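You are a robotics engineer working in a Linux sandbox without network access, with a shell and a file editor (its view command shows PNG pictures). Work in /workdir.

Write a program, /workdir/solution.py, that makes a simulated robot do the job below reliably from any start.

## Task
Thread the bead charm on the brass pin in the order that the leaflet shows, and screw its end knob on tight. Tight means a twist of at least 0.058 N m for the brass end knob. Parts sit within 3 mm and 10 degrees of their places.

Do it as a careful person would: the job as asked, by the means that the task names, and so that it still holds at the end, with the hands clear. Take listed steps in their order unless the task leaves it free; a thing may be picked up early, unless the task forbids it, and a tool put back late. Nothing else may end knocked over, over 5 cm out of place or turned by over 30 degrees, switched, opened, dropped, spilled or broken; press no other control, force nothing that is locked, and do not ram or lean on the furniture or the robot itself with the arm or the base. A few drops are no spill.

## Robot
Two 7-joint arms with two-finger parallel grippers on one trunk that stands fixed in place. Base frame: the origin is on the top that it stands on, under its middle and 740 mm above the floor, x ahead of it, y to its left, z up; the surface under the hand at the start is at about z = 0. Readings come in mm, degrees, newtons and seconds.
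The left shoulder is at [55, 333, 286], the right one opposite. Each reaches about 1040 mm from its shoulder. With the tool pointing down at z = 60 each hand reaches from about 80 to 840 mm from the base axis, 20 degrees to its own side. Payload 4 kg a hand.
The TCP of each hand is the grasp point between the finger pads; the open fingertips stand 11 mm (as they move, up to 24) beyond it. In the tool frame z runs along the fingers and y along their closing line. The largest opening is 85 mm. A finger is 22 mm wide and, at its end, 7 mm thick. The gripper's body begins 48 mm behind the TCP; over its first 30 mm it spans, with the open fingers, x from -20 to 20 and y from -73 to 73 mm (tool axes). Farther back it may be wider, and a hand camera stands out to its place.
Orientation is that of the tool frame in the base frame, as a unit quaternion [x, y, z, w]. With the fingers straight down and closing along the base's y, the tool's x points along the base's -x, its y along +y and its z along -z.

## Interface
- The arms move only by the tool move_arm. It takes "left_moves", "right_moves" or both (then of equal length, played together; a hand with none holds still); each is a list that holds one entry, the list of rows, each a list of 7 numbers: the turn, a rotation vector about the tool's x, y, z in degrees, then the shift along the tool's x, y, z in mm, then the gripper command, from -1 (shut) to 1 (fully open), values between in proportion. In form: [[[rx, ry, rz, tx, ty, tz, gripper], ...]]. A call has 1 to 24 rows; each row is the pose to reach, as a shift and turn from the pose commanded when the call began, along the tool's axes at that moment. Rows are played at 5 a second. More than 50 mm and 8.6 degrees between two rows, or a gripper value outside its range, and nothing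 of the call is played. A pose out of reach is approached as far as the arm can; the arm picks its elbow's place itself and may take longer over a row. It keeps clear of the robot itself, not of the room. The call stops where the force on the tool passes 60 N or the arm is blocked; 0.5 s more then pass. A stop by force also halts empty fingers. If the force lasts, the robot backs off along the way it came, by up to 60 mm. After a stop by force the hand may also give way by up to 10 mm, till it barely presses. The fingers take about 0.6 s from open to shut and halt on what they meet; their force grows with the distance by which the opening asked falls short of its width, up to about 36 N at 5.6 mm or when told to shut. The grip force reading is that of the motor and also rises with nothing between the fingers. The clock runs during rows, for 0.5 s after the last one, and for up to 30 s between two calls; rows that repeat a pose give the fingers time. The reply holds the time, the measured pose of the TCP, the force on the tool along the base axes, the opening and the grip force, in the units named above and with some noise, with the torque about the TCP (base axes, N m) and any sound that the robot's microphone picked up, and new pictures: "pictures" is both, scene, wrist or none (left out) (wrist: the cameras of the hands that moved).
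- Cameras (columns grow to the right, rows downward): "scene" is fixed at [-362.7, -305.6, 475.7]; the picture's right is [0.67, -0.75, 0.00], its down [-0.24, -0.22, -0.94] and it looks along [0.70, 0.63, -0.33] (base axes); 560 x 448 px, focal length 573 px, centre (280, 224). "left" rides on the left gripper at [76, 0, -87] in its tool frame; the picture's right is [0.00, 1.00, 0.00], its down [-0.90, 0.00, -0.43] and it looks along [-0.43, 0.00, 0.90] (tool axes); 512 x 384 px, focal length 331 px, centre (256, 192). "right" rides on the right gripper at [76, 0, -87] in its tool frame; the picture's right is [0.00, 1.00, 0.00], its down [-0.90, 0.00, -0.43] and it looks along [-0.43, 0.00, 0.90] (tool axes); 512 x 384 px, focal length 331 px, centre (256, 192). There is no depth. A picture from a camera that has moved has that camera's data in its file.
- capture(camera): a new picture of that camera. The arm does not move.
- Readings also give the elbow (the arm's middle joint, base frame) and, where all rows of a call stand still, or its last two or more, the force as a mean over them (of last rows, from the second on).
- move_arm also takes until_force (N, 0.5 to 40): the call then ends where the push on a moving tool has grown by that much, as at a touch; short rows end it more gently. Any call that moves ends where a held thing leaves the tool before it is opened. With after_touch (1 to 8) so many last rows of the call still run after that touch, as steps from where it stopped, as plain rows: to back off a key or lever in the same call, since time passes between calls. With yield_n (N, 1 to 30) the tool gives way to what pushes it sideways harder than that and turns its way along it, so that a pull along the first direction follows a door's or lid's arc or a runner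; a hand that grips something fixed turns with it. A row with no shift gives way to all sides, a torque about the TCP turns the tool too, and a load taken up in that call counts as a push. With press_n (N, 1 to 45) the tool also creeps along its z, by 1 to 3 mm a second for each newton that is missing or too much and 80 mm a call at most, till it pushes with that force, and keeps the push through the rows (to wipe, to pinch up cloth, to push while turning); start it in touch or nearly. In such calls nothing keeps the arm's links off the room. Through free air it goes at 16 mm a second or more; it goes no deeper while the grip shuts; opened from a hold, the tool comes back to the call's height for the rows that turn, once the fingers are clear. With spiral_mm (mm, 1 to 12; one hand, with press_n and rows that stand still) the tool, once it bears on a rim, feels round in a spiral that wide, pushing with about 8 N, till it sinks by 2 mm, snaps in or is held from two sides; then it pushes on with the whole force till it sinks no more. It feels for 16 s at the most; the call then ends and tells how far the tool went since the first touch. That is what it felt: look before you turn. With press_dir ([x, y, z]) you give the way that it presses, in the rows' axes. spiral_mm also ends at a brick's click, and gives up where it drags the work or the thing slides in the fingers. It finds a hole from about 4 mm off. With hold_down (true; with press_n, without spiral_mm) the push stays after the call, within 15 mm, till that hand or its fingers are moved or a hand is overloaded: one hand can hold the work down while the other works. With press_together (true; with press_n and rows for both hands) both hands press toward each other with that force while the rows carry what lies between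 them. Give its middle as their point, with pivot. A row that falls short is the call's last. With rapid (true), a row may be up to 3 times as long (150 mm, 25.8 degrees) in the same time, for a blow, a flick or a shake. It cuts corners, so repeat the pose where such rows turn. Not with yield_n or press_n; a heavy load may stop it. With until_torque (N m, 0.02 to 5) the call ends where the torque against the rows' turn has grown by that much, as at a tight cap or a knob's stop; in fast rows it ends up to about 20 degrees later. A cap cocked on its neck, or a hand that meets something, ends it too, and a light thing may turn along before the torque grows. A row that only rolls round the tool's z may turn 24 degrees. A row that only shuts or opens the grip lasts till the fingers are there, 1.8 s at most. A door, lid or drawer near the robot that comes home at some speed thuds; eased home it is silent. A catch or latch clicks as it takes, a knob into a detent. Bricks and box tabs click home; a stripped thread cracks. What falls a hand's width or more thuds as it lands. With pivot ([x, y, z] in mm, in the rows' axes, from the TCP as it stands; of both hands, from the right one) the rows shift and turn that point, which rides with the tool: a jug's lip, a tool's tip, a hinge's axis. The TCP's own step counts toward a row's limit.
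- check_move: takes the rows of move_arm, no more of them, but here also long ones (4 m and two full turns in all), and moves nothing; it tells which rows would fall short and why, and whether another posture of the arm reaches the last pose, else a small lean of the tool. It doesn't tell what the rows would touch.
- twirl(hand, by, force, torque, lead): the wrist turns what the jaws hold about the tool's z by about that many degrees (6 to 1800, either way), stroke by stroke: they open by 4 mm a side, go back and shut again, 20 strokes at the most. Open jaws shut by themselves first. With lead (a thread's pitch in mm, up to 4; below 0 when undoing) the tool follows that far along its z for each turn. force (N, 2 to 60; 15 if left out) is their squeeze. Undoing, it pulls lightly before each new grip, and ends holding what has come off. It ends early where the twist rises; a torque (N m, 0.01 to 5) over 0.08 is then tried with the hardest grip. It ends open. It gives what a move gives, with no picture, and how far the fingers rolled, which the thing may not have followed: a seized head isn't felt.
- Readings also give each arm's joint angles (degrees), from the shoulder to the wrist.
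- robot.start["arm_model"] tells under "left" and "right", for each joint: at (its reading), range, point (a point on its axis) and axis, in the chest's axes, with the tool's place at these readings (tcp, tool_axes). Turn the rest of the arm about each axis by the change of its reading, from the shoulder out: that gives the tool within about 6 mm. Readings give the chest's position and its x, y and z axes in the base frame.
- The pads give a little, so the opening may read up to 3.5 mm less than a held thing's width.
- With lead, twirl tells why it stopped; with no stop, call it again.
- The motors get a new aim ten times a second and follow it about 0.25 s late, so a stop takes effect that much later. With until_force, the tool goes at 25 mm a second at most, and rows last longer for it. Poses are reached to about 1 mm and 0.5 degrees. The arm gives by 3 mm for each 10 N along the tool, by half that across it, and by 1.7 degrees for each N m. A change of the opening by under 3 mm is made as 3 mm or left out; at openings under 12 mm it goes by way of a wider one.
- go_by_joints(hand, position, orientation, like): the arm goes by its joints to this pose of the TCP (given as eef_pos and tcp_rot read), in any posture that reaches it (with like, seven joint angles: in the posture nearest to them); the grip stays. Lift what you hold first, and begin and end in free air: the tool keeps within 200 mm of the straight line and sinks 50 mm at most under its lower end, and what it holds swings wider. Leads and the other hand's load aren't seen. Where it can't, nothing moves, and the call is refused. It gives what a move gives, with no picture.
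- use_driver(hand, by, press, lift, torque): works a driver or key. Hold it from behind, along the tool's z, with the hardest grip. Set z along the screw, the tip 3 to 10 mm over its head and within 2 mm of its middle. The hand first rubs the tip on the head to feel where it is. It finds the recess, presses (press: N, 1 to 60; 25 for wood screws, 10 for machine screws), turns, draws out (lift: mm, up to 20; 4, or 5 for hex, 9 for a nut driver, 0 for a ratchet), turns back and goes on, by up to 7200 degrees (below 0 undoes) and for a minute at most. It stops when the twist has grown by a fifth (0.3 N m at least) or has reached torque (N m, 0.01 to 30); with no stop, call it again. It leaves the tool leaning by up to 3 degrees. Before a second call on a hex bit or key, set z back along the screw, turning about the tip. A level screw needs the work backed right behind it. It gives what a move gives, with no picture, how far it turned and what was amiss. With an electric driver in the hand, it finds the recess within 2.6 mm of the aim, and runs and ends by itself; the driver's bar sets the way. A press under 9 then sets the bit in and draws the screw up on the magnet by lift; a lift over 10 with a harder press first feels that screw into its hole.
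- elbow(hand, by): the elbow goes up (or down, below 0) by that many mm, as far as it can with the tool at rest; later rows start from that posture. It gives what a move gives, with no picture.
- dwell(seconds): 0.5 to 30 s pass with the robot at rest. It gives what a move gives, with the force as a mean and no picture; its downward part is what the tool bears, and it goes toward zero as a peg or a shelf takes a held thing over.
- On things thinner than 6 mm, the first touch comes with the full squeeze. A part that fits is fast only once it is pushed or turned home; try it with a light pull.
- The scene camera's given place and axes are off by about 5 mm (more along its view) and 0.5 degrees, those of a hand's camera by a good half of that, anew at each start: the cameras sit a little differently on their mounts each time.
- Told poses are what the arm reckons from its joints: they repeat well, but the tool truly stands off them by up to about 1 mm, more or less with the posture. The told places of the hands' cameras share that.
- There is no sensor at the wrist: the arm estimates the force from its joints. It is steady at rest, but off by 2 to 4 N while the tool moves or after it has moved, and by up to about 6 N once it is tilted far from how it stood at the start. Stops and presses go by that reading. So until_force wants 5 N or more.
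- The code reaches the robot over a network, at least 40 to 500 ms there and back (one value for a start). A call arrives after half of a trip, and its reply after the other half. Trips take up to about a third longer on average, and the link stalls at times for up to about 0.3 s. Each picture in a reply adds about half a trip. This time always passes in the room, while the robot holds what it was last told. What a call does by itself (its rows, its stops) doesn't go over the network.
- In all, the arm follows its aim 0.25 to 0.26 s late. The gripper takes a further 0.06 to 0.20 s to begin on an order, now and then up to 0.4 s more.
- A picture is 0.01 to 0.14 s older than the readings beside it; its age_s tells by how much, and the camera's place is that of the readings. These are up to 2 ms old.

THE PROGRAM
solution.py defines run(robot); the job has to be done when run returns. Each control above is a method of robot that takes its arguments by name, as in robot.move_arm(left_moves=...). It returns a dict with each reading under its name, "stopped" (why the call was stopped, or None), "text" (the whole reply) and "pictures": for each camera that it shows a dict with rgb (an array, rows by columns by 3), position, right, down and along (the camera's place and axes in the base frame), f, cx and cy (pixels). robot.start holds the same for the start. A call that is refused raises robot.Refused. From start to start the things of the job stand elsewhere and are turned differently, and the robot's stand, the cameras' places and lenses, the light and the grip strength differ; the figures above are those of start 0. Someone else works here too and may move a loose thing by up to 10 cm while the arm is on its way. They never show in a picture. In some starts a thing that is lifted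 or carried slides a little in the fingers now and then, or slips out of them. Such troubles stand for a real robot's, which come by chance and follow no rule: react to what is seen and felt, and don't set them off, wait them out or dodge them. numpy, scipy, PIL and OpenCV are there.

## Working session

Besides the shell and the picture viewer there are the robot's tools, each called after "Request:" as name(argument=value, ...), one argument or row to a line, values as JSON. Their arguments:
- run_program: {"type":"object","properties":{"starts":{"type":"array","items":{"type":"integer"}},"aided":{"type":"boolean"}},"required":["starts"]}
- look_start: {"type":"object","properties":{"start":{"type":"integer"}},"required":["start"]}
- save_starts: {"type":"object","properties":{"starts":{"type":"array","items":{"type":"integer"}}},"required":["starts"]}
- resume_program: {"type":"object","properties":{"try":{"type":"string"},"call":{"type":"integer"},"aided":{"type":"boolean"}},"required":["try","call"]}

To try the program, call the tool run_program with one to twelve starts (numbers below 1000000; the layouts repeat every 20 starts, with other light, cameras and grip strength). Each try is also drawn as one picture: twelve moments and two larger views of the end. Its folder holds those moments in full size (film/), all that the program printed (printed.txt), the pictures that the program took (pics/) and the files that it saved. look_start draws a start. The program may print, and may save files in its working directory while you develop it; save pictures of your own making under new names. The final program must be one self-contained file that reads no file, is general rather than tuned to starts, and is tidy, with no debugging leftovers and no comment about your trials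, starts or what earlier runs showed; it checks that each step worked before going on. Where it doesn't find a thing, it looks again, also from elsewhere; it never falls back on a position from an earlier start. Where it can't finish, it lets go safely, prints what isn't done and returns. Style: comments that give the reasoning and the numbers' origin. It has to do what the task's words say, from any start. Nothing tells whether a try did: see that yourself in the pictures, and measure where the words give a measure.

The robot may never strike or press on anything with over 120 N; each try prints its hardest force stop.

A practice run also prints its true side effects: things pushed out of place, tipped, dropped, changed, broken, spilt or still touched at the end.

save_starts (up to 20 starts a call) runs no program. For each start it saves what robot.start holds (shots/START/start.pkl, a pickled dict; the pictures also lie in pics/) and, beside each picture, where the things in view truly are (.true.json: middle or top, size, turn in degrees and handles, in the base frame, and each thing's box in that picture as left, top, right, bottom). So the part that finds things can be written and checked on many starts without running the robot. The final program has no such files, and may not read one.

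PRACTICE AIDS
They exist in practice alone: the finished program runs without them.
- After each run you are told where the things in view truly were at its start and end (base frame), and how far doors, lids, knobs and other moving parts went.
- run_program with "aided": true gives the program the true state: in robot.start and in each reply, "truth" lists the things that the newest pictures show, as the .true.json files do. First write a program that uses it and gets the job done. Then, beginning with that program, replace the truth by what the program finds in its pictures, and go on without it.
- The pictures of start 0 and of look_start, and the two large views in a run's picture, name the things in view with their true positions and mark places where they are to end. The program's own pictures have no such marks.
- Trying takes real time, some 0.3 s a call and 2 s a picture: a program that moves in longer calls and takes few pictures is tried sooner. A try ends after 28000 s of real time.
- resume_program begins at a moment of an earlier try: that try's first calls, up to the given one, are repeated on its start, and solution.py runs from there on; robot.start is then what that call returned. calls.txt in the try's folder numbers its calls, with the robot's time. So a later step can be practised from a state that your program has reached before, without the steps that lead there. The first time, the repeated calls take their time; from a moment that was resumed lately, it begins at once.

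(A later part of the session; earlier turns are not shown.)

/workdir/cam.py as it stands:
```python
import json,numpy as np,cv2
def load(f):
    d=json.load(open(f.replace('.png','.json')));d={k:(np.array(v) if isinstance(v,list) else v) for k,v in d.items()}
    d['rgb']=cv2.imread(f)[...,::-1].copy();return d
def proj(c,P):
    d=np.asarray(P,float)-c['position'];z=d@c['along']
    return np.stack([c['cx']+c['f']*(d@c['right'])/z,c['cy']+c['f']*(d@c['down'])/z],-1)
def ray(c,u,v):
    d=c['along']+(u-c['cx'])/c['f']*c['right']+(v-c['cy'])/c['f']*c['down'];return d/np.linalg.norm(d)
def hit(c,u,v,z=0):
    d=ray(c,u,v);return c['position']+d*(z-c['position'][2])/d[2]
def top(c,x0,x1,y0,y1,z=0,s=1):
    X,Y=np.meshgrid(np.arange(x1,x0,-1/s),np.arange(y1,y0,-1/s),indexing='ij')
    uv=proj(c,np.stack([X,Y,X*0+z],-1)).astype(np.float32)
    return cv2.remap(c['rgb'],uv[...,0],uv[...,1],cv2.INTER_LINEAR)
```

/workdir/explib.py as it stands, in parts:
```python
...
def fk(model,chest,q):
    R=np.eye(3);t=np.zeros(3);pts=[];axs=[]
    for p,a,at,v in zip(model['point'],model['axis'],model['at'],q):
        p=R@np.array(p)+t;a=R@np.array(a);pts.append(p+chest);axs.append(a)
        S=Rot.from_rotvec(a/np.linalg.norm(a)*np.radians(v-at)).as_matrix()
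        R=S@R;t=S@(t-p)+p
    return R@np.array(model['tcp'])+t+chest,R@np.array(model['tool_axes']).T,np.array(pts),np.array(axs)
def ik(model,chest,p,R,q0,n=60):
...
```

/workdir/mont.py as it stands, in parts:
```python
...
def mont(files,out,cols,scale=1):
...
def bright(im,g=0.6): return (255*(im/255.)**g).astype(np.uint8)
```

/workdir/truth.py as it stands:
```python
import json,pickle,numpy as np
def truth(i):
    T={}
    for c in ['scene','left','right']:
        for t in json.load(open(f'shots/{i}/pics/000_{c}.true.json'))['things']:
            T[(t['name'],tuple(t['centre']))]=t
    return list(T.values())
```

View /workdir/v/a.png

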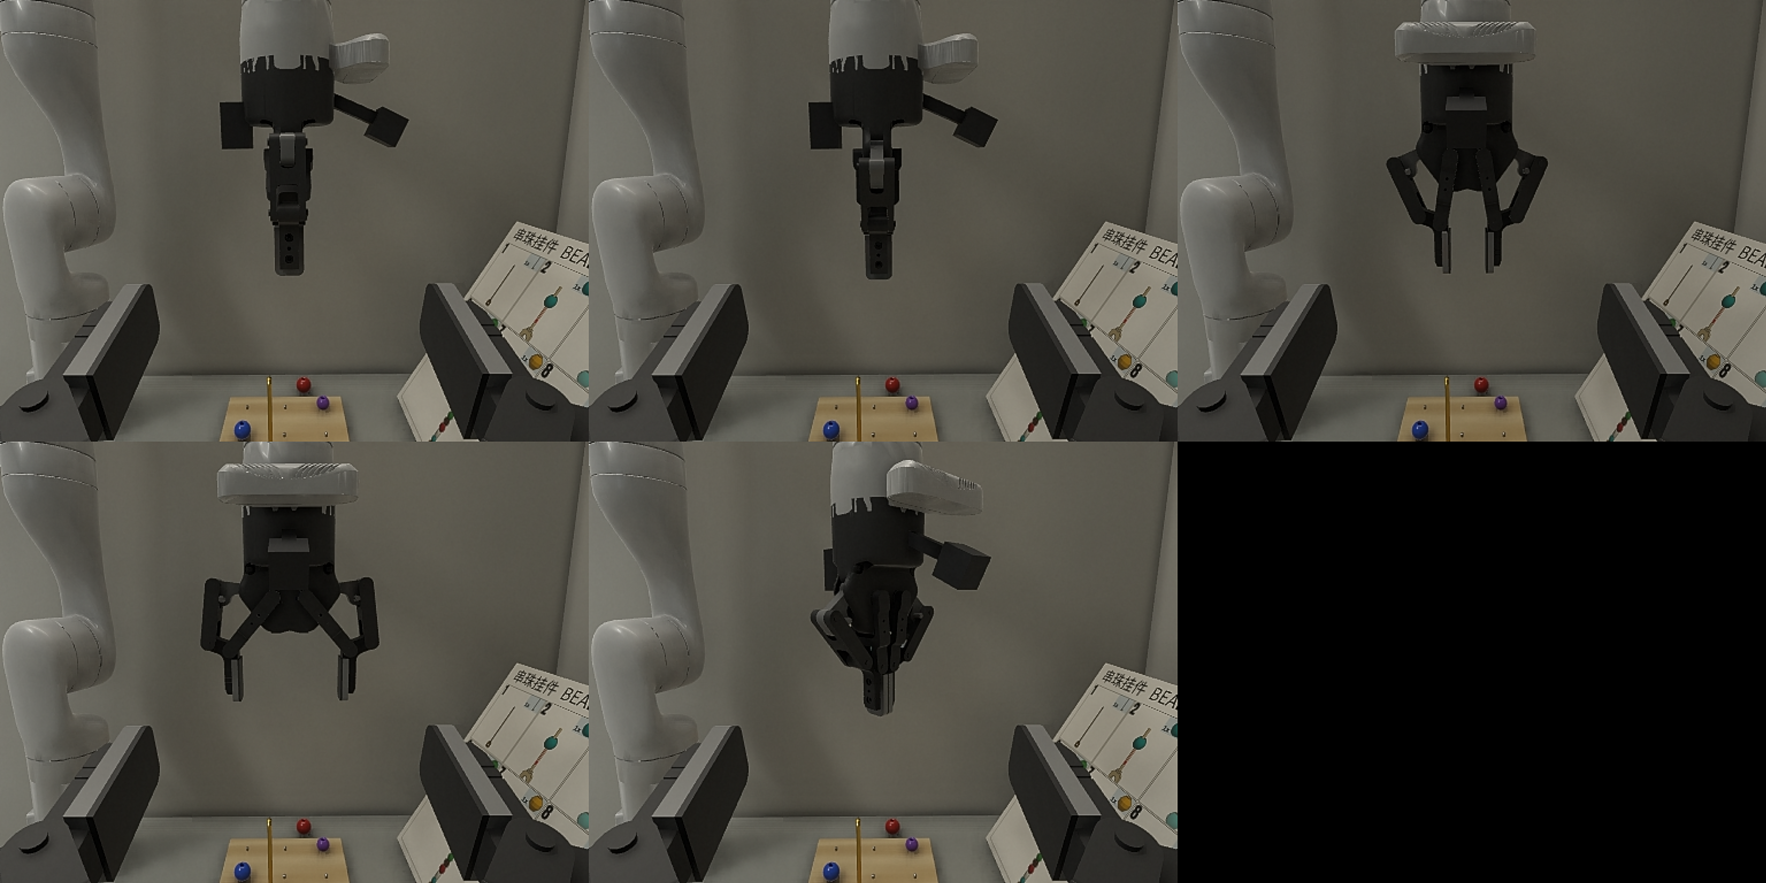

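```bash
cd /workdir; python3 - <<'E'
from cam import *;from mont import *;import glob
fs=[f for f in sorted(glob.glob('runs/006_start9/pics/*right.png')) if '000_' not in f]
ims=[]
for f in fs[1:4]:
    c=load(f);s=2
    Z,X=np.meshgrid(np.arange(200,-40,-1/s),np.arange(-120,120,1/s),indexing='ij')
    uv=proj(c,np.stack([X+339.2,X*0+200,Z+280],-1)).astype(np.float32)
    im=bright(cv2.remap(c['rgb'],uv[...,0],uv[...,1],cv2.INTER_LINEAR)[...,::-1],0.5).copy()
    for v in range(-120,121,20):
        cv2.line(im,((v+120)*s,0),((v+120)*s,480),(0,200,255) if v else (0,0,255),1);cv2.putText(im,str(v),((v+120)*s,470),0,0.35,(255,0,0))
    for v in range(-40,201,20):
        cv2.line(im,(0,(200-v)*s),(480,(200-v)*s),(0,200,255) if v else (0,0,255),1);cv2.putText(im,str(v),(0,(200-v)*s),0,0.35,(255,0,0))
    ims.append(im)
mont(ims,'v/a.png',3,1.2)
E
cat > simik.py <<'E'
from explib import *
import pickle,re,sys
np.set_printoptions(precision=1,suppress=True,linewidth=200)
s=pickle.load(open('shots/9/start.pkl','rb'));c=np.array(s['chest position'])
for run in sys.argv[1:]:
 for hand in('left','right'):
  m=s['arm_model'][hand];prev=None
  for l in open(run+'/printed.txt'):
    if l.startswith('jump '+hand):prev=None
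    if not l.startswith(hand+' t'):continue
    q=np.array(eval(re.search(r'J (\[.*?\])',l).group(1)))
    if prev is not None and 'stop None' in l:
        p0,R0,_,_=fk(m,c,prev);p1,R1,pts,_=fk(m,c,q);w=Rot.from_matrix(R1@R0.T).as_rotvec();qq=prev
        if np.linalg.norm(p1-p0)>60 or np.linalg.norm(w)>.3:
          for t in np.linspace(0,1,21)[1:]: qq=ik(m,c,p0+(p1-p0)*t,Rot.from_rotvec(w*t).as_matrix()@R0,qq)
          print(hand,prev,'->',q,'model',qq,'elbow err',fk(m,c,qq)[2][3]-pts[3])
    prev=q
E
python3 simik.py runs/006_start9 runs/002_start0 | cut -c1-210
```

```text
left [ 27.6   1.8   2.7 110.    0.1  67.8 -24.6] -> [ 24.3   2.   -0.3 109.8   0.   67.9  65.5] model [ 25.3   2.    0.8 109.8  -0.   67.9  65.6] elbow err [-0.1 -0.2  0. ]
left [ 24.3   2.1  -0.3 109.8   0.   67.9  65.5] -> [ 24.9   2.1   0.4 109.8   0.   68.   20.6] model [ 25.4   2.1   0.9 109.8  -0.   68.   20.6] elbow err [-0.1 -0.1  0. ]
left [ 24.9   2.1   0.4 109.8   0.   68.   20.6] -> [ 36.6  19.9   5.4  97.   -1.7  62.8 -50.5] model [ 37.   19.9   5.9  97.   -1.9  62.8 -50.3] elbow err [-0.5 -0.8 -0. ]
left [ 36.6  19.9   5.4  97.   -1.7  62.8 -50.5] -> [ 35.7  31.2   4.4 107.5  -3.1  41.  -49.4] model [ 35.8  31.2   4.6 107.5  -3.2  41.  -49.3] elbow err [-0.2 -0.4 -0. ]
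left [ 35.7  31.2   4.4 107.5  -3.1  41.  -49.4] -> [  84.    14.9   29.6  106.    -7.8   60.7 -121.5] model [  72.1   14.1   14.5  105.6   -3.4   60.3 -126.4] elbow err [19.7 12.5  1.8]
left [  84.    14.9   29.6  106.    -7.8   60.7 -121.5] -> [  77.6   28.1   23.8  117.   -17.3   38.  -112.5] model [  78.    28.2   24.4  117.   -17.7   38.1 -112.1] elbow err [-1.3 -0.8 -0.3]
left [  77.6   28.1   23.8  117.   -17.3   38.  -112.5] -> [  83.3    3.6   35.5  119.    -2.6   57.6 -136.3] model [  83.6    3.6   35.8  119.    -2.6   57.6 -136.3] elbow err [-0.1 -0.1 -0. ]
left [  83.3    3.6   35.5  119.    -2.6   57.6 -136.3] -> [ 54.6  13.3  50.6 111.3 -11.7  60.5 -88.7] model [ 53.7  13.1  49.4 111.3 -11.3  60.4 -89.2] elbow err [0.2 2.3 0.4]
left [ 54.6  13.3  50.6 111.3 -11.7  60.5 -88.7] -> [ 39.8  11.1  31.9 110.7  -6.9  59.8  -4.8] model [ 41.7  11.3  34.2 110.8  -7.4  59.9  -4.1] elbow err [-0.5 -3.1 -0.3]
left [ 39.8  11.1  31.9 110.7  -6.9  59.8  -4.8] -> [ 29.6  10.3  19.5 110.8  -4.   59.   82. ] model [ 29.1  10.3  18.9 110.8  -3.9  59.   81.9] elbow err [0.1 0.7 0. ]
left [ 29.6  10.3  19.5 110.8  -4.   59.   82. ] -> [ 47.4  19.1  20.7 105.1  16.6  69.1  55.1] model [ 46.3  19.   19.2 105.1  17.   69.2  54.6] elbow err [1.3 2.4 0.3]
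left [ 47.4  19.1  20.7 105.1  16.6  69.1  55.1] -> [ 33.6  13.1  25.1 114.   22.2  59.8  68.7] model [ 34.8  13.2  26.6 114.   21.8  59.6  69.1] elbow err [-0.4 -2.2 -0.2]
left [ 27.4  12.2  27.  115.3  23.4  56.2  75.4] -> [ 40.2  16.4  19.1 109.   19.8  66.2  58.8] model [ 41.3  16.5  20.5 109.   19.4  66.1  59.2] elbow err [-0.9 -2.2 -0.2]
left [ 40.2  16.4  19.1 109.   19.8  66.2  58.8] -> [ 32.   12.5  13.6 107.8  -3.   60.1  73.1] model [ 32.9  12.5  14.7 107.8  -3.3  60.1  73.4] elbow err [-0.5 -1.4 -0.1]
right [-40.1  80.8 -62.9 135.9  93.6 -40.9   9.1] -> [-73.3  26.  -54.6 120.4 127.4 -83.6 -48.6] model [-81.2  34.8 -70.5 120.2 132.8 -73.7 -56.7] elbow err [-17.7 -59.1 -31.3]
left [ -65.6  -43.2  -56.1  113.6  -42.5   66.5 -162.6] -> [ -91.2  -45.7  -82.3  115.6  -60.8   52.7 -148.8] model [ -90.9  -42.7  -85.1  115.6  -57.8   49.2 -151.3] elbow err [-2.1 15.6 15.6]
left [ -91.2  -45.7  -82.3  115.6  -60.8   52.7 -148.8] -> [ -85.2  -37.8  -72.3  112.4  -36.2   82.3 -157.5] model [ -85.2  -37.8  -72.3  112.4  -36.2   82.3 -157.5] elbow err [-0.   0.1  0.1]
left [ -85.2  -37.8  -72.3  112.4  -36.2   82.3 -157.5] -> [ -90.2  -41.1  -79.7  119.6  -42.1   74.3 -152.6] model [ -90.1  -40.8  -80.   119.6  -41.9   74.  -152.9] elbow err [-0.4  1.8  1.6]
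left [ -90.2  -41.1  -79.7  119.6  -42.1   74.3 -152.6] -> [-108.8  -78.   -47.8  120.3  -55.1  117.4 -175.6] model [-94.5 -54.8 -68.6 120.  -49.7  88.1 162.7] elbow err [-108.    46.1  154.9]
left [-108.8  -78.   -47.8  120.3  -55.1  117.4 -175.6] -> [-88.7 -33.  -86.1 120.2 -36.4  66.7 -38.5] model [-143.5  -98.4   -7.7  121.5  -19.5  156.1   68.9] elbow err [ 347.8  -18.  -412. ]
left [-88.7 -33.  -86.1 120.2 -36.4  66.7 -38.5] -> [ -93.6  -52.7  -61.4  112.7  -44.8   96.7 -109.1] model [ -93.4  -52.4  -61.6  112.7  -44.7   96.4 -109.4] elbow err [-1.2  1.3  1.7]
left [ -93.6  -52.7  -61.4  112.7  -44.8   96.7 -109.1] -> [ -95.4  -56.1  -76.9   90.1  -55.   100.7 -135. ] model [ -96.8  -61.   -70.9   90.1  -59.1  106.4 -131.4] elbow err [ 11.4 -17.2 -30.5]
left [ -95.4  -56.1  -76.9   90.1  -55.   100.7 -135. ] -> [ -96.9  -73.1  -92.   106.9  -74.3   83.1 -125.2] model [ -96.9  -73.4  -91.7  106.9  -74.5   83.5 -125.1] elbow err [-0.1 -0.6 -2. ]
left [ -96.9  -73.1  -92.   106.9  -74.3   83.1 -125.2] -> [ -95.   -55.4  -77.3   90.5  -54.6   99.8 -135.2] model [ -95.   -55.6  -77.    90.5  -54.8  100.  -135. ] elbow err [ 0.4 -0.8 -1.3]
left [ -95.   -55.4  -77.3   90.5  -54.6   99.8 -135.2] -> [ -81.3  -42.4  -51.5  124.2  -32.4   86.  -106.9] model [ -80.9  -42.   -51.6  124.2  -32.2   85.6 -107.5] elbow err [-1.8  2.5  1.9]
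right [ 30.2  -1.    4.7 103.3   0.1  77.6 154.4] -> [158.5 -42.7 108.1 131.9  61.3  -0.3 176.4] model [ 31.5  21.6   1.8 130.5 -92.9  42.4 -37.9] elbow err [-131.6  166.6   77.9]
```

View /workdir/v/a.png

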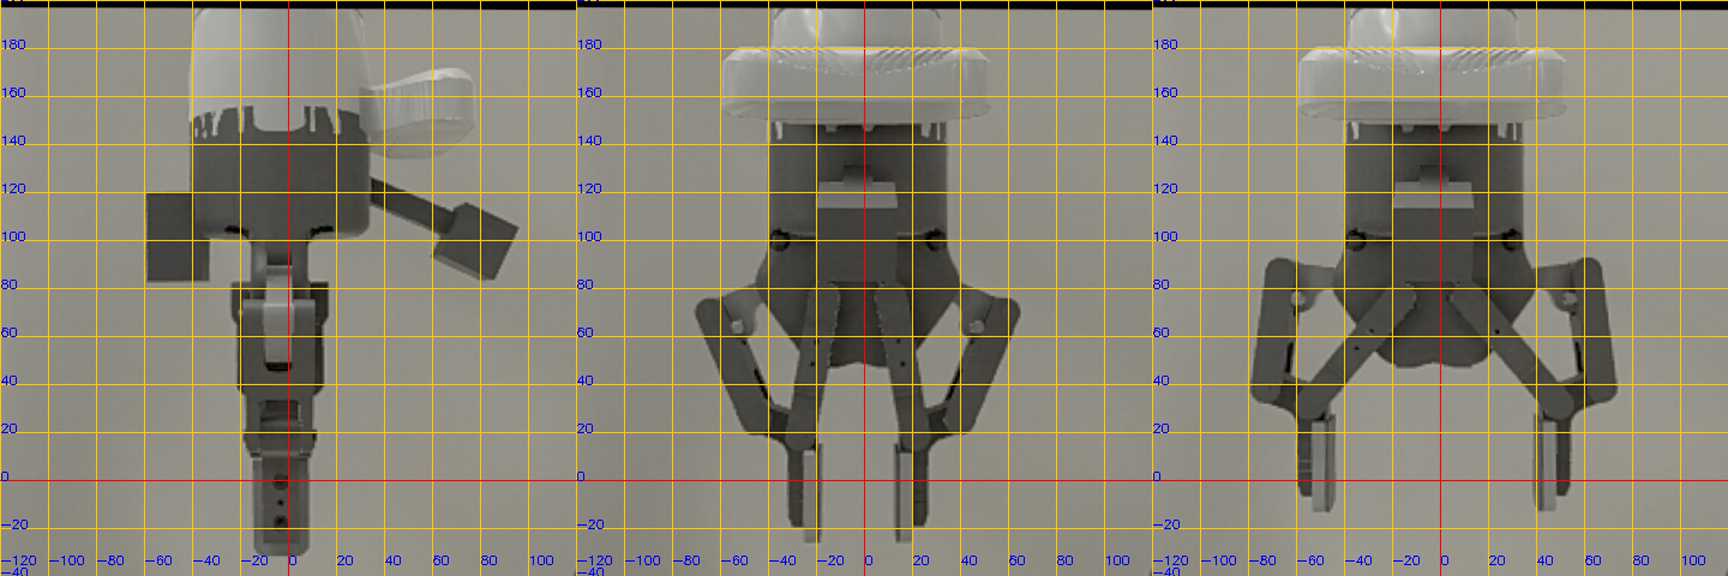

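```bash
cd /workdir; python3 - <<'E'
from cam import *;from mont import *;import glob
def grid(c,o,a,b,ra,rb,s,st):
    B,A=np.meshgrid(np.arange(rb[1],rb[0],-1/s),np.arange(ra[0],ra[1],1/s),indexing='ij')
    uv=proj(c,np.array(o)+A[...,None]*np.array(a)+B[...,None]*np.array(b)).astype(np.float32)
    im=bright(cv2.remap(c['rgb'],uv[...,0],uv[...,1],cv2.INTER_CUBIC)[...,::-1],0.7).copy()
    for v in range(ra[0],ra[1],st):
        x=int((v-ra[0])*s);cv2.line(im,(x,0),(x,2000),(0,200,255) if v else (0,0,255),1);cv2.putText(im,str(v),(x,10),0,0.35,(255,0,0))
    for v in range(rb[0],rb[1],st):
        y=int((rb[1]-v)*s);cv2.line(im,(0,y),(2000,y),(0,200,255) if v else (0,0,255),1);cv2.putText(im,str(v),(0,y),0,0.35,(255,0,0))
    return im
c=load('runs/002_start0/pics/006_left.png')
c2=load('runs/002_start0/pics/025_right.png')
ims=[grid(c,[320,183,8],[0,1,0],[1,0,0],(-60,60),(-40,40),4.5,10),grid(c,[320,183,24],[0,1,0],[1,0,0],(-60,60),(-40,40),4.5,10),grid(c2,[320,183-35,0],[1,0,0],[0,0,1],(-60,60),(-20,60),4.5,10)]
for i in (0,18,7):
    c=load(f'shots/{i}/pics/000_scene.png');d=-c['position'];d[2]=0;d/=np.linalg.norm(d)
    ims.append(grid(c,[0,0,0],[d[1],-d[0],0],[0,0,1],(-250,250),(0,350),1.05,50));print(d)
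mont(ims,'v/a.png',3,1)
E
```

```text
[0.76473621 0.64434349 0.        ]
[0.53708475 0.84352829 0.        ]
[0.63916292 0.76907136 0.        ]
```

View /workdir/v/a.png

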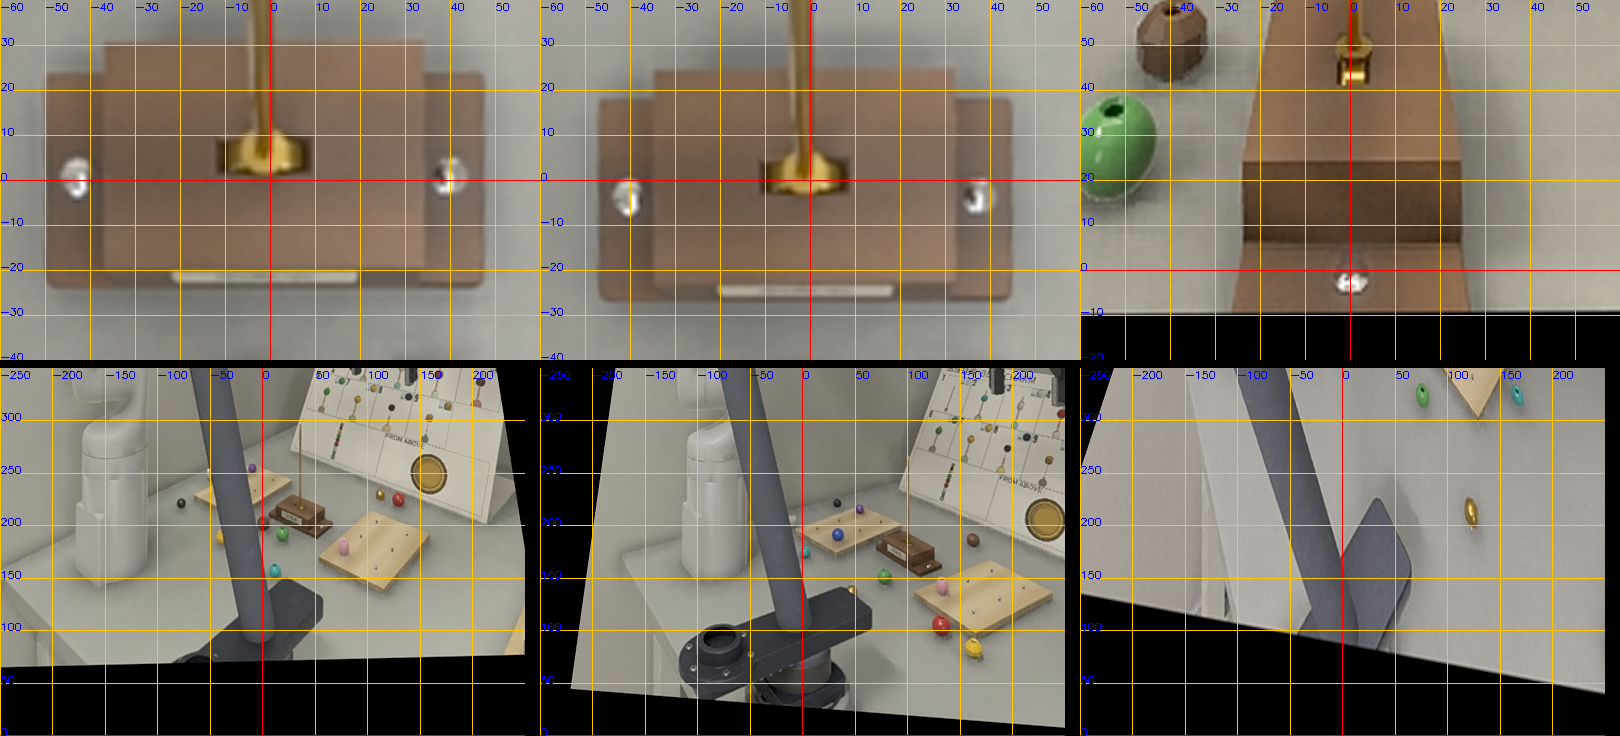

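```bash
mkdir -p /workdir/src; cd /workdir; cat > src/a_head.py <<'E'
"""Thread the bead charm on the brass pin and screw its end knob on.

Lengths are in mm and angles in degrees, in the base frame unless said otherwise.
"""
from collections import namedtuple

import cv2
import numpy as np
from scipy.spatial.transform import Rotation

UP = np.array([0.0, 0.0, 1.0])


class GiveUp(Exception):
    """The job cannot go on; the message says why."""


def unit(v):
    return v / np.linalg.norm(v, axis=-1, keepdims=True)

E
cat > src/b_arm.py <<'E'

# ----------------------------------------------------------------------------- arms
# A hand's pose is (x, y, z, yaw, tilt), with the closing line always level. At yaw 0
# the camera is on the -x side; a positive tilt leans the hand over to the camera's side.

def orientation(yaw, tilt):
    """Tool axes (as columns) for one or many pairs of yaw and tilt."""
    a, t = np.radians(np.broadcast_arrays(yaw, tilt))
    side = np.stack([-np.cos(a), -np.sin(a), 0 * a], -1)
    y = np.stack([-np.sin(a), np.cos(a), 0 * a], -1)
    z = -np.sin(t)[..., None] * side - np.cos(t)[..., None] * UP
    return np.stack([np.cross(y, z), y, z], -1)


def between(a, b, step=45.0, turn=8.0):
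    """Poses on the straight way from a to b, spaced within a row's 50 mm and 8.6 degrees."""
    d = b - a
    n = max(np.linalg.norm(d[..., :3], axis=-1).max() / step,
            np.linalg.norm(d[..., 3:], axis=-1).max() / turn, 1.0)
    n = int(np.ceil(n))
    return [a + d * (k + 1) / n for k in range(n)]


class Arm:
    """One arm: its readings, its moves, and a model that foretells its posture."""

    def __init__(self, job, name):
        self.job, self.name = job, name
        model = job.robot.start["arm_model"][name]
        chest = np.array(job.robot.start["chest position"])
        self.at, self.limits = np.array(model["at"]), np.array(model["range"])
        self.points, self.axes = np.array(model["point"]) + chest, unit(np.array(model["axis"]))
        self.tool = np.array(model["tcp"]) + chest, np.array(model["tool_axes"]).T
        self.grip = 1.0
        self.yaw = 360.0 if name == "left" else 0.0
        self.read(job.robot.start)

    def read(self, reply):
        self.tcp = np.array(reply[self.name + "_eef_pos"], float)
        self.frame = Rotation.from_quat(reply[self.name + "_tcp_rot"]).as_matrix()
        self.joints = np.array(reply[self.name + "_joint angles"], float)
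        self.width = reply[self.name + "_width"]

    @property
    def pose(self):
        """The measured pose, its yaw counted on from the last one asked for."""
        x, y, z = self.frame.T
        yaw = self.yaw + (np.degrees(np.arctan2(-y[0], y[1])) - self.yaw + 180) % 360 - 180
        return np.array([*self.tcp, yaw, np.degrees(np.arctan2(-x[2], -z[2]))])

    def forward(self, joints):
        """TCP, tool axes, joint points and joint axes for many postures at once."""
        n = len(joints)
        turn, shift = np.tile(np.eye(3), (n, 1, 1)), np.zeros((n, 3))
        own = Rotation.from_rotvec((np.radians(joints - self.at)[..., None] * self.axes)
                                   .reshape(-1, 3)).as_matrix().reshape(n, 7, 3, 3)
        points, axes = np.empty((n, 7, 3)), np.empty((n, 7, 3))
        for k in range(7):
            points[:, k], axes[:, k] = turn @ self.points[k] + shift, turn @ self.axes[k]
            turn = turn @ own[:, k]
            shift = points[:, k] - turn @ self.points[k]
        return turn @ self.tool[0] + shift, turn @ self.tool[1], points, axes

    def solve(self, joints, poses, rounds=3):
        """Postures for these poses by the least joint motion, which is how the arm picks its
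        elbow's place away from its stops; also how far each falls short, in mm."""
        joints, goal = joints.copy(), orientation(poses[:, 3], poses[:, 4])
        for k in range(rounds + 1):
            tcp, frame, points, axes = self.forward(joints)
            miss = np.c_[(poses[:, :3] - tcp) / 300,
                         Rotation.from_matrix(goal @ frame.transpose(0, 2, 1)).as_rotvec()]
            if k == rounds:
                return joints, points, 300 * np.linalg.norm(miss, axis=1)
            jac = np.concatenate([np.cross(axes, tcp[:, None] - points) / 300, axes], 2)
            gram = jac.transpose(0, 2, 1) @ jac + 1e-3 * np.eye(6)
            step = np.degrees(jac @ np.linalg.solve(gram, miss[..., None]))[..., 0]
            joints += step / np.maximum(1, np.abs(step).max(1, keepdims=True) / 20)

    def can_follow(self, ways, start=None):
        """For ways[n, waypoint, 5]: whether the arm gets along each, within its joints' ranges
        and with its links clear of the room and of the other arm."""
        joints, pose = start or (self.joints, self.pose)
        joints, last = np.tile(joints, (len(ways), 1)), np.tile(pose, (len(ways), 1))
        # The elbow joint may come close to its stop; near the others the arm swings its elbow.
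        spare = np.array([20, 10, 20, 2.5, 20, 8, 25])
        good = np.ones(len(ways), bool)
        for k in range(ways.shape[1]):
            for poses in between(last, ways[:, k], 60, 15):
                joints, points, short = self.solve(joints, poses)
                good &= (short < 3) & (joints > self.limits[:, 0] + spare).all(1)
                good &= (joints < self.limits[:, 1] - spare).all(1)
                good &= self.job.bench.link_room(points, self.name) > 0
            last = ways[:, k]
        return good

    def move(self, *poses, opening=None, step=45.0, wait=0, **options):
        """Go through these poses on straight lines; the reply tells whether it was stopped."""
        if opening is not None:
            self.grip = float(np.clip(opening / 42.5 - 1, -1, 1))
        todo, last = [], self.pose
        for pose in poses:
            todo += between(last, np.array(pose, float), step)
            last = todo[-1]
        todo += [last] * wait
        while True:
            part, todo = np.array(todo[:20]), todo[20:]
            turns = Rotation.from_matrix(self.frame.T @ orientation(part[:, 3], part[:, 4]))
            rows = np.c_[turns.as_rotvec(degrees=True), (part[:, :3] - self.tcp) @ self.frame,
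                         np.full(len(part), self.grip)]
            self.yaw = part[-1, 3]
            reply = self.job.call("move_arm", **{self.name + "_moves": [rows.tolist()]}, **options)
            if reply["stopped"] or not todo:
                return reply

    def go(self, *poses, **options):
        """A move through free air, which has to arrive."""
        reply = self.move(*poses, **options)
        if reply["stopped"] or np.linalg.norm(self.tcp - np.array(poses[-1])[:3]) > 8:
            raise GiveUp(f"the {self.name} arm did not get through: {reply['stopped']}")
        return reply

    def posture(self, pose, like):
        """The posture nearest to like that has the hand at this pose."""
        return self.solve(np.array([like], float), np.array([pose], float), 40)[0][0]

    def swing(self, pose, like):
        """Go to a pose in free air by the joints, so as to get the arm into a chosen posture."""
        quaternion = Rotation.from_matrix(orientation(pose[3], pose[4])).as_quat()
        self.yaw = pose[3]
        reply = self.job.call("go_by_joints", hand=self.name, position=[float(v) for v in pose[:3]],
                              orientation=quaternion.tolist(), like=self.posture(pose, like).tolist())
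        if reply["stopped"]:
            raise GiveUp(f"the {self.name} arm did not get through: {reply['stopped']}")

E
cat > src/c_bench.py <<'E'

# ----------------------------------------------------------------------------- what is in the way

PIN_TOP = 163.0         # the pin's tip over the bench
BOARD_TOP = 11.0        # a bead board; its pegs stand 5 mm higher
PLATE_TOP, BLOCK_TOP = 7.5, 25.0    # the pin holder's two steps
LEAFLET_RUN = 0.73      # the leaflet leans back by this much for each mm of height
FINGERTIP = 24.3        # how far the nearly shut fingertips stand beyond the TCP
TRAVEL = 225.0          # a TCP height at which fingers and load pass over the pin


def hand_boxes(opening):
    """The hand as boxes (low corner, high corner) in the tool frame, for y >= 0; the other
    half is its mirror image. From the data sheet and from photographs of the hand; all but
    the fingers are 4 to 6 mm larger than life, as a margin."""
    g = opening / 2
    return np.array([
        [[-11, g, -14], [11, g + 7.5, FINGERTIP]],      # pad
        [[-9, g, -14], [9, g + 13, 18]],                # the pad's carrier
        [[-19, g - 2, -40], [19, g + 42, -9]],          # lower links
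        [[-25, 0, -105], [25, 74, -36]],                # palm and upper links
        [[-44, 0, -190], [44, 44, -95]],                # body
        [[-63, 0, -125], [-30, 20, -78]],               # connector
        [[40, 0, -128], [104, 21, -78]],                # camera
        [[30, 0, -176], [86, 54, -128]],                # the wrist's own sensor housing
        [[-52, 0, -310], [52, 52, -190]],               # wrist
    ], float)


def slab(centre, half_x, half_y, top):
    x, y = np.meshgrid(np.linspace(-half_x, half_x, 13), np.linspace(-half_y, half_y, 21))
    return np.c_[x.ravel() + centre[0], y.ravel() + centre[1], np.full(x.size, top), np.zeros(x.size)]


class Bench:
    """The room round the job: the wall on the left, the leaflet ahead, and what stands between."""

    def __init__(self, arms):
        self.arms = arms
        self.pin = None                     # x, y
        self.wall = self.leaflet = None     # the wall's y; the x of the leaflet's foot
        self.boards, self.pegs = [], np.zeros((0, 2))   # outlines; x, y
        self.parts = {}                     # loose parts by name
        self.stack = 29.0                   # top of what is on the pin: at first its collar

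    def support(self, xy):
        """Height of the surface on which a part at this place stands."""
        dx, dy = np.abs(xy[:2] - self.pin)
        if dx < 24 and dy < 48:
            return BLOCK_TOP if dy < 33 else PLATE_TOP
        inside = [cv2.pointPolygonTest(b, (float(xy[0]), float(xy[1])), False) > 0 for b in self.boards]
        return BOARD_TOP if any(inside) else 0.0

    def obstacles(self, near, skip=None):
        """Balls (x, y, z, radius) that stand for the things round a place."""
        z = np.arange(BLOCK_TOP, PIN_TOP + 1, 4.0)
        balls = [np.c_[np.tile(self.pin, (len(z), 1)), z, np.where(z < self.stack, 13.0, 4.0)],
                 slab(self.pin, 24, 48.5, PLATE_TOP), slab(self.pin, 24, 33.5, BLOCK_TOP),
                 [[self.pin[0], self.pin[1] + dy, PLATE_TOP - 1, 4.0] for dy in (-41, 41)],
                 np.c_[self.pegs, np.tile([BOARD_TOP + 3.5, 2.0], (len(self.pegs), 1))],
                 [[*p.centre, p.kind.radius + 1] for p in self.parts.values() if p is not skip]]
        for outline in self.boards:
            ring = outline.reshape(-1, 2)
            for a, b in zip(ring, np.roll(ring, 1, 0)):
                edge = np.linspace(a, b, int(np.linalg.norm(b - a) / 3) + 2)
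                balls.append(np.c_[edge, np.tile([BOARD_TOP - 0.5, 0.0], (len(edge), 1))])
        balls = np.concatenate([np.reshape(b, (-1, 4)) for b in balls])
        # Only the fingers come down to low things; tall ones count within the camera's sweep.
        balls = balls[np.linalg.norm(balls[:, :2] - near[:2], axis=1) < np.where(balls[:, 2] > 20, 200, 70)]
        # The robot's own feet: the two arms' columns, and the trunk with its plate.
        feet = [[*arm.points[0, :2], z, 58.0] for arm in self.arms.values() for z in range(0, 330, 30)]
        return np.r_[balls, feet, [[x, 0, z, 55.0] for x in (0, 45) for z in (30, 80)]]

    def hand_room(self, poses, opening, skip=None):
        """The least gap between the hand and anything else, for many poses round one place."""
        boxes, frames = hand_boxes(opening), orientation(poses[:, 3], poses[:, 4])
        balls = self.obstacles(poses[:, :3].mean(0), skip).astype(np.float32)
        local = ((balls[None, :, :3] - poses[:, None, :3]) @ frames).astype(np.float32)
        local[..., 1] = np.abs(local[..., 1])
        room = np.full(len(poses), np.inf)
        for k, (low, high) in enumerate(boxes.astype(np.float32)):
            out = np.maximum(low - local, local - high)
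            gap = np.linalg.norm(np.maximum(out, 0), axis=2) + np.minimum(out.max(2), 0)
            room = np.minimum(room, (gap - balls[:, 3]).min(1))
            corners = np.array([[x, y, z] for x in (low[0], high[0]) for y in (-high[1], high[1])
                                for z in (low[2], high[2])])
            x, y, z = (frames @ corners.T + poses[:, :3, None]).transpose(1, 0, 2)
            gap = np.minimum(self.wall - y, 0.8 * (self.leaflet + LEAFLET_RUN * z - x))
            room = np.minimum(room, (np.minimum(gap, z - BOARD_TOP) if k > 1 else gap).min(1))
        return room

    def link_room(self, points, name):
        """The least gap of an arm's links, as balls of 60 mm, to the wall and the other arm."""
        def chain(p):
            t = np.linspace(0, 1, 5)[:, None]
            return np.concatenate([p[:, a, None] * (1 - t) + p[:, b, None] * t
                                   for a, b in ((2, 3), (3, 5), (5, 6))], 1)
        other = self.arms["right" if name == "left" else "left"]
        tcp, frame, joints, _ = other.forward(other.joints[None])
        hand = tcp + np.array([[0, 0, -20], [0, 0, -80], [50, 0, -110]]) @ frame[0].T
        own, theirs = chain(points), np.r_[chain(joints)[0], joints[0, :2], hand]
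        apart = np.linalg.norm(own[:, :, None] - theirs, axis=3).min((1, 2)) - 125
        return np.minimum(apart, self.wall - own[..., 1].max(1) - 70)

E
cat > plantest.py <<'E'
import pickle,sys,time
exec(''.join(open(f'src/{f}.py').read() for f in('a_head','b_arm','c_bench')))
from truth import truth
np.set_printoptions(precision=0,suppress=True,linewidth=200)
class O:pass
def setup(i):
    job=O();job.robot=O();job.robot.start=pickle.load(open(f'shots/{i}/start.pkl','rb'))
    arms={n:Arm(job,n) for n in('left','right')};b=job.bench=Bench(arms);T=truth(i)
    b.pin=np.array([t for t in T if t['name']=='brass bead pin'][0]['centre'][:2]);b.wall=b.pin[1]+263
    lf=[t for t in T if t['name']=='leaflet'];b.leaflet=lf[0]['centre'][0]-96-8 if lf else b.pin[0]+175
    pegs=[]
    for t in T:
        if t['name']=='bead board':
            b.boards.append(cv2.boxPoints((t['centre'][:2],(104,160),t['yaw'])).astype(np.float32))
            a=np.radians(t['yaw']);u=np.array([np.cos(a),np.sin(a)]);v=np.array([-u[1],u[0]])
            pegs+=[np.array(t['centre'][:2])+u*p+v*q for p in(-26,26) for q in(-52,0,52)]
        if t['name'].startswith('large') or 'knob' in t['name']:
            p=O();p.centre=np.array(t['centre']);p.kind=O();p.kind.radius=t['size'][0]/2;p.kind.height=t['size'][2];b.parts[t['name'].split()[-2]]=p
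    b.pegs=np.array([g for g in pegs if all(np.linalg.norm(g-p.centre[:2])>4 for p in b.parts.values())]).reshape(-1,2)
    return job,arms,b
def setq(a,pose,like):
    a.joints=a.posture(pose,like);a.tcp=np.array(pose[:3],float);a.frame=orientation(pose[3],pose[4]);a.yaw=pose[3]
if __name__=='__main__':
  for i in range(20):
    job,arms,b=setup(i);L,R=arms['left'],arms['right'];px,py=b.pin
    setq(R,[340,py-420,330,-90,-60],[0,10,0,110,-60,60,60])
    ok=R.can_follow(np.array([[[px,py-250,260,-90,-82],[px,py-115,148,-90,-82]]]))
    out=[]
    b.stack=29
    for n in['turquoise','china','agate','walnut','jade','amber','obsidian','end']:
        p=b.parts[n];res=''
        for like in([30,10,10,110,0,60,-100],[60,15,45,110,-10,60,-80]):
            setq(L,[px,py,TRAVEL,270,0],like)
            yaw,tilt=[v.ravel().astype(float) for v in np.meshgrid(np.arange(0,400,10),np.arange(-5,36,5))]
            c=p.kind.height/2-1.7;t=np.radians(np.abs(tilt));a0=c/(np.cos(t)+np.sin(t));bb=np.maximum(a0,11-.4*np.abs(tilt));a=np.minimum((c-bb*np.sin(t))/np.cos(t),7.5)
            off=np.c_[np.sign(tilt)*(11-bb),0*a,FINGERTIP-a]
            poses=np.c_[p.centre-(orientation(yaw,tilt)@off[...,None])[...,0],yaw,tilt]
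            room=b.hand_room(poses,2*p.kind.radius+8,p)
            k=np.where(room>1)[0]
            if len(k)==0: res+=f' nohand({room.max():.1f})';break
            up=poses[k].copy();up[:,2]=TRAVEL;pin=up.copy();pin[:,:2]=b.pin;pin[:,3]=270;low=pin.copy();low[:,2]=125
            g=L.can_follow(np.stack([up,poses[k],up,pin,low],1));k=k[g]
            if len(k): j=k[np.argmin(np.abs(tilt[k])-0.1*np.minimum(room[k],5))];res+=f' t{tilt[j]:.0f}/r{min(room[j],9):.0f}'
            else: res+=' X'
        out.append(n[:3]+res);del b.parts[n];b.stack+=p.kind.height
    print(i,ok,' | '.join(out))
E
time python3 plantest.py
```

```text
0 [False] tur t5/r9 t-5/r9 | chi t15/r5 t15/r5 | aga t0/r5 t0/r5 | wal X X | jad t5/r5 t10/r8 | amb t20/r9 t20/r9 | obs t20/r4 t20/r3 | end t0/r9 t0/r9
1 [False] tur t0/r7 t0/r9 | chi t15/r5 t15/r5 | aga t0/r8 t0/r3 | wal t0/r5 t0/r3 | jad t0/r7 t0/r9 | amb t20/r3 t20/r3 | obs X X | end t0/r9 t0/r9
2 [False] tur X X | chi t0/r9 t0/r9 | aga t0/r7 t0/r7 | wal t0/r9 t0/r9 | jad t0/r6 t0/r9 | amb t0/r9 t0/r9 | obs t5/r2 t5/r2 | end t0/r9 t0/r9
3 [False] tur t0/r6 t0/r6 | chi t0/r9 t0/r9 | aga t0/r9 t0/r9 | wal t20/r5 t20/r5 | jad t0/r9 t0/r9 | amb t20/r1 t20/r1 | obs t0/r9 t0/r9 | end t15/r9 t15/r9
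4 [False] tur t0/r7 t0/r7 | chi t0/r9 t0/r9 | aga X X | wal t0/r6 t0/r6 | jad t10/r2 X | amb X X | obs t0/r6 t0/r6 | end t0/r9 t0/r9
5 [False] tur t5/r9 t10/r9 | chi t15/r7 t15/r7 | aga t-5/r4 t10/r2 | wal t20/r9 t20/r9 | jad X X | amb t25/r9 t25/r9 | obs t0/r9 t0/r9 | end nohand(-3.0)
6 [False] tur X X | chi t35/r2 X | aga X X | wal t35/r9 X | jad t0/r5 t-5/r6 | amb t0/r9 t-5/r9 | obs t35/r1 X | end t0/r6 t-5/r8
7 [False] tur t0/r5 t0/r5 | chi t0/r9 t0/r9 | aga t25/r9 t25/r9 | wal t20/r5 t20/r5 | jad t0/r9 t0/r9 | amb t0/r9 t0/r9 | obs t10/r2 t10/r2 | end t0/r9 t0/r9
8 [False] tur t0/r9 t0/r9 | chi t5/r3 t15/r4 | aga t0/r9 t0/r9 | wal t0/r4 t0/r6 | jad t0/r9 t0/r7 | amb t0/r9 t0/r5 | obs t20/r9 t30/r9 | end t0/r9 t0/r5
9 [False] tur t0/r2 t0/r2 | chi t0/r9 t0/r9 | aga t15/r6 t15/r6 | wal t0/r9 t0/r9 | jad t0/r9 t0/r9 | amb t0/r9 t0/r9 | obs t0/r9 t0/r9 | end t0/r7 t0/r7
10 [False] tur t-5/r9 t-5/r9 | chi X X | aga t0/r8 t0/r9 | wal t0/r5 t0/r5 | jad t20/r2 t20/r2 | amb t0/r9 t0/r9 | obs t0/r9 t0/r9 | end t25/r1 t25/r1
11 [False] tur t0/r7 t0/r7 | chi t30/r1 t30/r1 | aga t0/r8 t0/r8 | wal t0/r9 t0/r9 | jad t25/r9 t25/r9 | amb t0/r9 t0/r9 | obs t-5/r9 t-5/r9 | end t0/r9 t0/r9
12 [False] tur t0/r6 t0/r6 | chi t0/r9 t0/r9 | aga t0/r9 t0/r9 | wal t0/r5 t0/r5 | jad t0/r7 t0/r9 | amb t0/r9 t0/r9 | obs t0/r9 t0/r9 | end t20/r1 t20/r1
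13 [False] tur t10/r9 t10/r9 | chi t0/r9 t0/r9 | aga t0/r9 t0/r7 | wal X X | jad t0/r5 t0/r5 | amb t0/r9 t0/r9 | obs t0/r7 t0/r7 | end t0/r9 t0/r9
14 [False] tur t0/r6 t0/r6 | chi X X | aga t0/r9 t0/r9 | wal t0/r9 t0/r9 | jad t30/r8 X | amb t0/r9 t0/r9 | obs t25/r2 t25/r2 | end t0/r6 t0/r6
15 [False] tur t0/r9 t0/r9 | chi t25/r5 t30/r6 | aga t20/r9 t20/r7 | wal t0/r7 t0/r7 | jad t0/r9 t0/r9 | amb t0/r9 t0/r9 | obs t5/r2 t-5/r2 | end t0/r9 t0/r9
16 [False] tur t0/r6 t0/r9 | chi t0/r9 t0/r9 | aga t0/r9 t0/r9 | wal X X | jad X X | amb t0/r5 t0/r5 | obs t0/r9 t0/r9 | end t0/r5 t0/r5
17 [False] tur t20/r9 t20/r9 | chi t0/r9 t0/r9 | aga t0/r9 t0/r9 | wal t0/r9 t0/r7 | jad t25/r5 t25/r5 | amb t0/r9 t0/r9 | obs t0/r4 t0/r4 | end t10/r9 t10/r9
18 [False] tur t25/r9 t25/r7 | chi t25/r9 t25/r9 | aga t0/r8 t0/r8 | wal t0/r9 t0/r9 | jad t0/r7 t0/r8 | amb t0/r9 t0/r9 | obs t20/r7 t20/r7 | end t10/r9 t10/r9
19 [False] tur t0/r9 t0/r9 | chi t0/r9 t0/r9 | aga t0/r7 t0/r7 | wal t20/r9 t20/r9 | jad t0/r9 t0/r9 | amb t5/r6 t5/r5 | obs t25/r9 t25/r9 | end t5/r3 t5/r3
real	2m23.130s
user	2m22.651s
sys	0m0.416s
```

```bash
cd /workdir; cat > obstest.py <<'E'
from plantest import *
job,arms,b=setup(0);R=arms['right']
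rng=np.random.default_rng(0)
for px,py in((270,183),(320,183),(320,383),(270,283)):
  for pose in ([px,py-115,148,-90,-82],[px+30,py-115,155,-80,-78]):
    q0=rng.uniform(R.limits[:,0]*.8,R.limits[:,1]*.8,(400,7));q0[:,3]=110
    q,pts,sh=R.solve(q0,np.tile(pose,(400,1)).astype(float),60);q=(q+180)%360-180
    m=np.minimum(q-R.limits[:,0],R.limits[:,1]-q);m[:,3]+=30
    ok=(sh<1)&(pts[:,3,2]>560)&(m.min(1)>15)
    print(px,py,pose)
    for k in np.where(ok)[0][np.argsort(-m[ok].min(1))][:4]: print('   ',q[k],pts[k,3],pts[k,5])
E
python3 obstest.py
```

```text
270 183 [270, 68, 148, -90, -82]
270 183 [300, 68, 155, -80, -78]
320 183 [320, 68, 148, -90, -82]
320 183 [350, 68, 155, -80, -78]
320 383 [320, 268, 148, -90, -82]
320 383 [350, 268, 155, -80, -78]
270 283 [270, 168, 148, -90, -82]
270 283 [300, 168, 155, -80, -78]
```

```bash
cd /workdir; sed -i 's/(pts\[:,3,2\]>560)&(m.min(1)>15)/(pts[:,3,2]>300)\&(m.min(1)>0)/; s/\[:4\]/[:40:8]/' obstest.py; python3 obstest.py
```

```text
270 183 [270, 68, 148, -90, -82]
    [-18.  89. -55. 143.  42. -41.  66.] [ 459. -464.  302.] [ 270. -239.  191.]
    [-14.  83. -48. 143.  49. -48.  57.] [ 464. -435.  342.] [ 270. -239.  191.]
    [ -9.  78. -42. 143.  54. -54.  50.] [ 465. -402.  376.] [ 270. -239.  191.]
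    [ -6.  75. -37. 143.  57. -59.  46.] [ 463. -377.  397.] [ 270. -239.  191.]
    [ -1.  72. -30. 143.  60. -66.  41.] [ 458. -342.  421.] [ 270. -239.  191.]
270 183 [300, 68, 155, -80, -78]
    [-23.  81. -61. 130.  74. -17.  25.] [ 439. -498.  359.] [ 353. -230.  219.]
    [-13.  67. -44. 131.  81. -39.  14.] [ 435. -423.  454.] [ 353. -230.  219.]
    [ -4.  61. -31. 131.  81. -52.  11.] [ 424. -365.  494.] [ 353. -230.  219.]
    [  9.  55. -13. 131.  81. -68.   8.] [ 402. -281.  525.] [ 353. -230.  219.]
    [ 17.  54.  -2. 132.  80. -77.   6.] [ 388. -234.  532.] [ 353. -230.  219.]
320 183 [320, 68, 148, -90, -82]
    [-22.  85. -57. 135.  52. -31.  51.] [ 446. -494.  325.] [ 320. -239.  191.]
    [ -22.   85.  -57.  135. -127.   32. -129.] [ 446. -492.  327.] [ 320. -238.  191.]
    [-15.  76. -46. 135.  63. -44.  37.] [ 452. -443.  390.] [ 320. -239.  191.]
    [-11.  72. -39. 135.  65. -51.  32.] [ 451. -412.  418.] [ 320. -239.  191.]
    [ -3.  67. -28. 135.  68. -62.  26.] [ 444. -354.  456.] [ 320. -239.  191.]
320 183 [350, 68, 155, -80, -78]
    [-20.  73. -53. 122.  99. -28.  -4.] [ 434. -473.  416.] [ 403. -230.  219.]
    [ -8.  61. -34. 122.  92. -49.  -2.] [ 423. -389.  490.] [ 403. -230.  219.]
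    [  5.  56. -16. 123.  87. -65.  -2.] [ 406. -308.  524.] [ 403. -230.  219.]
    [-24.  80. -62. 122. 108. -17. -10.] [ 434. -507.  366.] [ 403. -230.  219.]
    [ 17.  54.   1. 123.  84. -78.  -3.] [ 388. -238.  533.] [ 403. -230.  219.]
320 383 [320, 268, 148, -90, -82]
    [ 23.  67. -36. 115.  44. -56.  21.] [ 418. -184.  452.] [320. -39. 191.]
    [ 29.  64. -27. 115.  45. -62.  14.] [ 392. -153.  475.] [320. -39. 191.]
    [ 16.  74. -47. 114.  41. -48.  33.] [ 449. -225.  409.] [320. -39. 191.]
    [ 38.  60. -14. 115.  44. -70.   5.] [ 350. -109.  496.] [320. -39. 191.]
    [  9.  85. -63. 114.  31. -37.  55.] [ 476. -276.  325.] [320. -39. 191.]
320 383 [350, 268, 155, -80, -78]
    [ 25.  61. -25. 103.  70. -51.  -9.] [ 394. -181.  495.] [403. -30. 219.]
    [ 28.  59. -20. 103.  69. -55. -11.] [ 382. -167.  502.] [403. -30. 219.]
    [ 33.  58. -12. 104.  67. -61. -14.] [ 360. -140.  511.] [403. -30. 219.]
    [ 36.  57.  -8. 104.  66. -64. -15.] [ 349. -127.  514.] [403. -30. 219.]
    [ 41.  57.   0. 104.  64. -69. -18.] [ 329. -103.  516.] [403. -30. 219.]
270 283 [270, 168, 148, -90, -82]
    [  2.  84. -56. 133.  35. -50.  59.] [ 478. -323.  338.] [ 270. -139.  191.]
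    [ 10.  74. -43. 134.  43. -60.  43.] [ 458. -268.  407.] [ 270. -139.  191.]
    [ 15.  70. -36. 134.  45. -66.  36.] [ 442. -236.  436.] [ 270. -139.  191.]
    [ 20.  66. -29. 134.  47. -72.  30.] [ 423. -205.  457.] [ 270. -139.  191.]
    [  1.  86. -58. 133.  33. -48.  63.] [ 479. -333.  322.] [ 270. -139.  191.]
270 283 [300, 168, 155, -80, -78]
    [ -1.  72. -52. 122.  63. -32.  23.] [ 458. -347.  421.] [ 353. -130.  219.]
    [  1.  69. -47. 122.  65. -37.  18.] [ 450. -327.  444.] [ 353. -130.  219.]
    [  8.  63. -37. 122.  68. -47.  12.] [ 430. -285.  482.] [ 353. -130.  219.]
    [ 14.  59. -28. 123.  68. -55.   8.] [ 412. -251.  503.] [ 353. -130.  219.]
    [ -5.  78. -59. 122.  57. -25.  32.] [ 467. -373.  382.] [ 353. -130.  219.]
```

```bash
cd /workdir; python3 - <<'E'
from cam import *;from mont import *;import pickle
from scipy.spatial.transform import Rotation as Rot
ims=[]
for i,h in((0,'left'),(1,'right'),(2,'right')):
    s=pickle.load(open(f'shots/{i}/start.pkl','rb'));c=s['pictures'][h];R=Rot.from_quat(s[h+'_tcp_rot']).as_matrix();p=np.array(s[h+'_eef_pos'])
    print(R.T@(c['position']-p),R.T@c['along'],c['f'],s[h+'_width'])
    S=3.5;im=cv2.resize(bright(c['rgb'][225:384,30:190,::-1],.55),None,fx=S,fy=S,interpolation=cv2.INTER_CUBIC)
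    g=s[h+'_width']/2
    for x in(-11,11):
      for y in(-g,-g-7):
        for z in(11,-26):
            u=(proj(c,p+R@[x,y,z])-[30,225])*S
            cv2.circle(im,(int(u[0]),int(u[1])),3,(0,0,255),-1)
    ims.append(im)
mont(ims,'v/a.png',3)
fs=[]
for i in range(20):
    s=pickle.load(open(f'shots/{i}/start.pkl','rb'));fs.append((s['pictures']['left']['f'],s['pictures']['right']['f'],s['left_width']))
print(fs)
E
```

```text
[ 7.57486981e+01  6.53894115e-04 -8.68987039e+01] [-0.43280848  0.00267136  0.90147424] 330.7 85.3
[ 76.098475     0.92499695 -86.398475  ] [-4.30903333e-01  3.33393333e-04  9.02403333e-01] 330.7 85.2
[ 75.8  -0.7 -86.3] [-0.4315 -0.0015  0.9022] 330.7 85.2
[(330.7, 330.7, 85.3), (330.7, 330.7, 85.2), (330.7, 330.7, 85.2), (330.7, 330.7, 85.2), (330.7, 330.7, 85.1), (330.7, 330.7, 85.0), (330.7, 330.7, 85.2), (330.7, 330.7, 85.1), (330.7, 330.7, 85.3), (330.7, 330.7, 85.1), (330.7, 330.7, 85.3), (330.7, 330.7, 85.2), (330.7, 330.7, 85.2), (330.7, 330.7, 85.1), (330.7, 330.7, 85.2), (330.7, 330.7, 85.1), (330.7, 330.7, 85.3), (330.7, 330.7, 85.2), (330.7, 330.7, 85.2), (330.7, 330.7, 85.0)]
```

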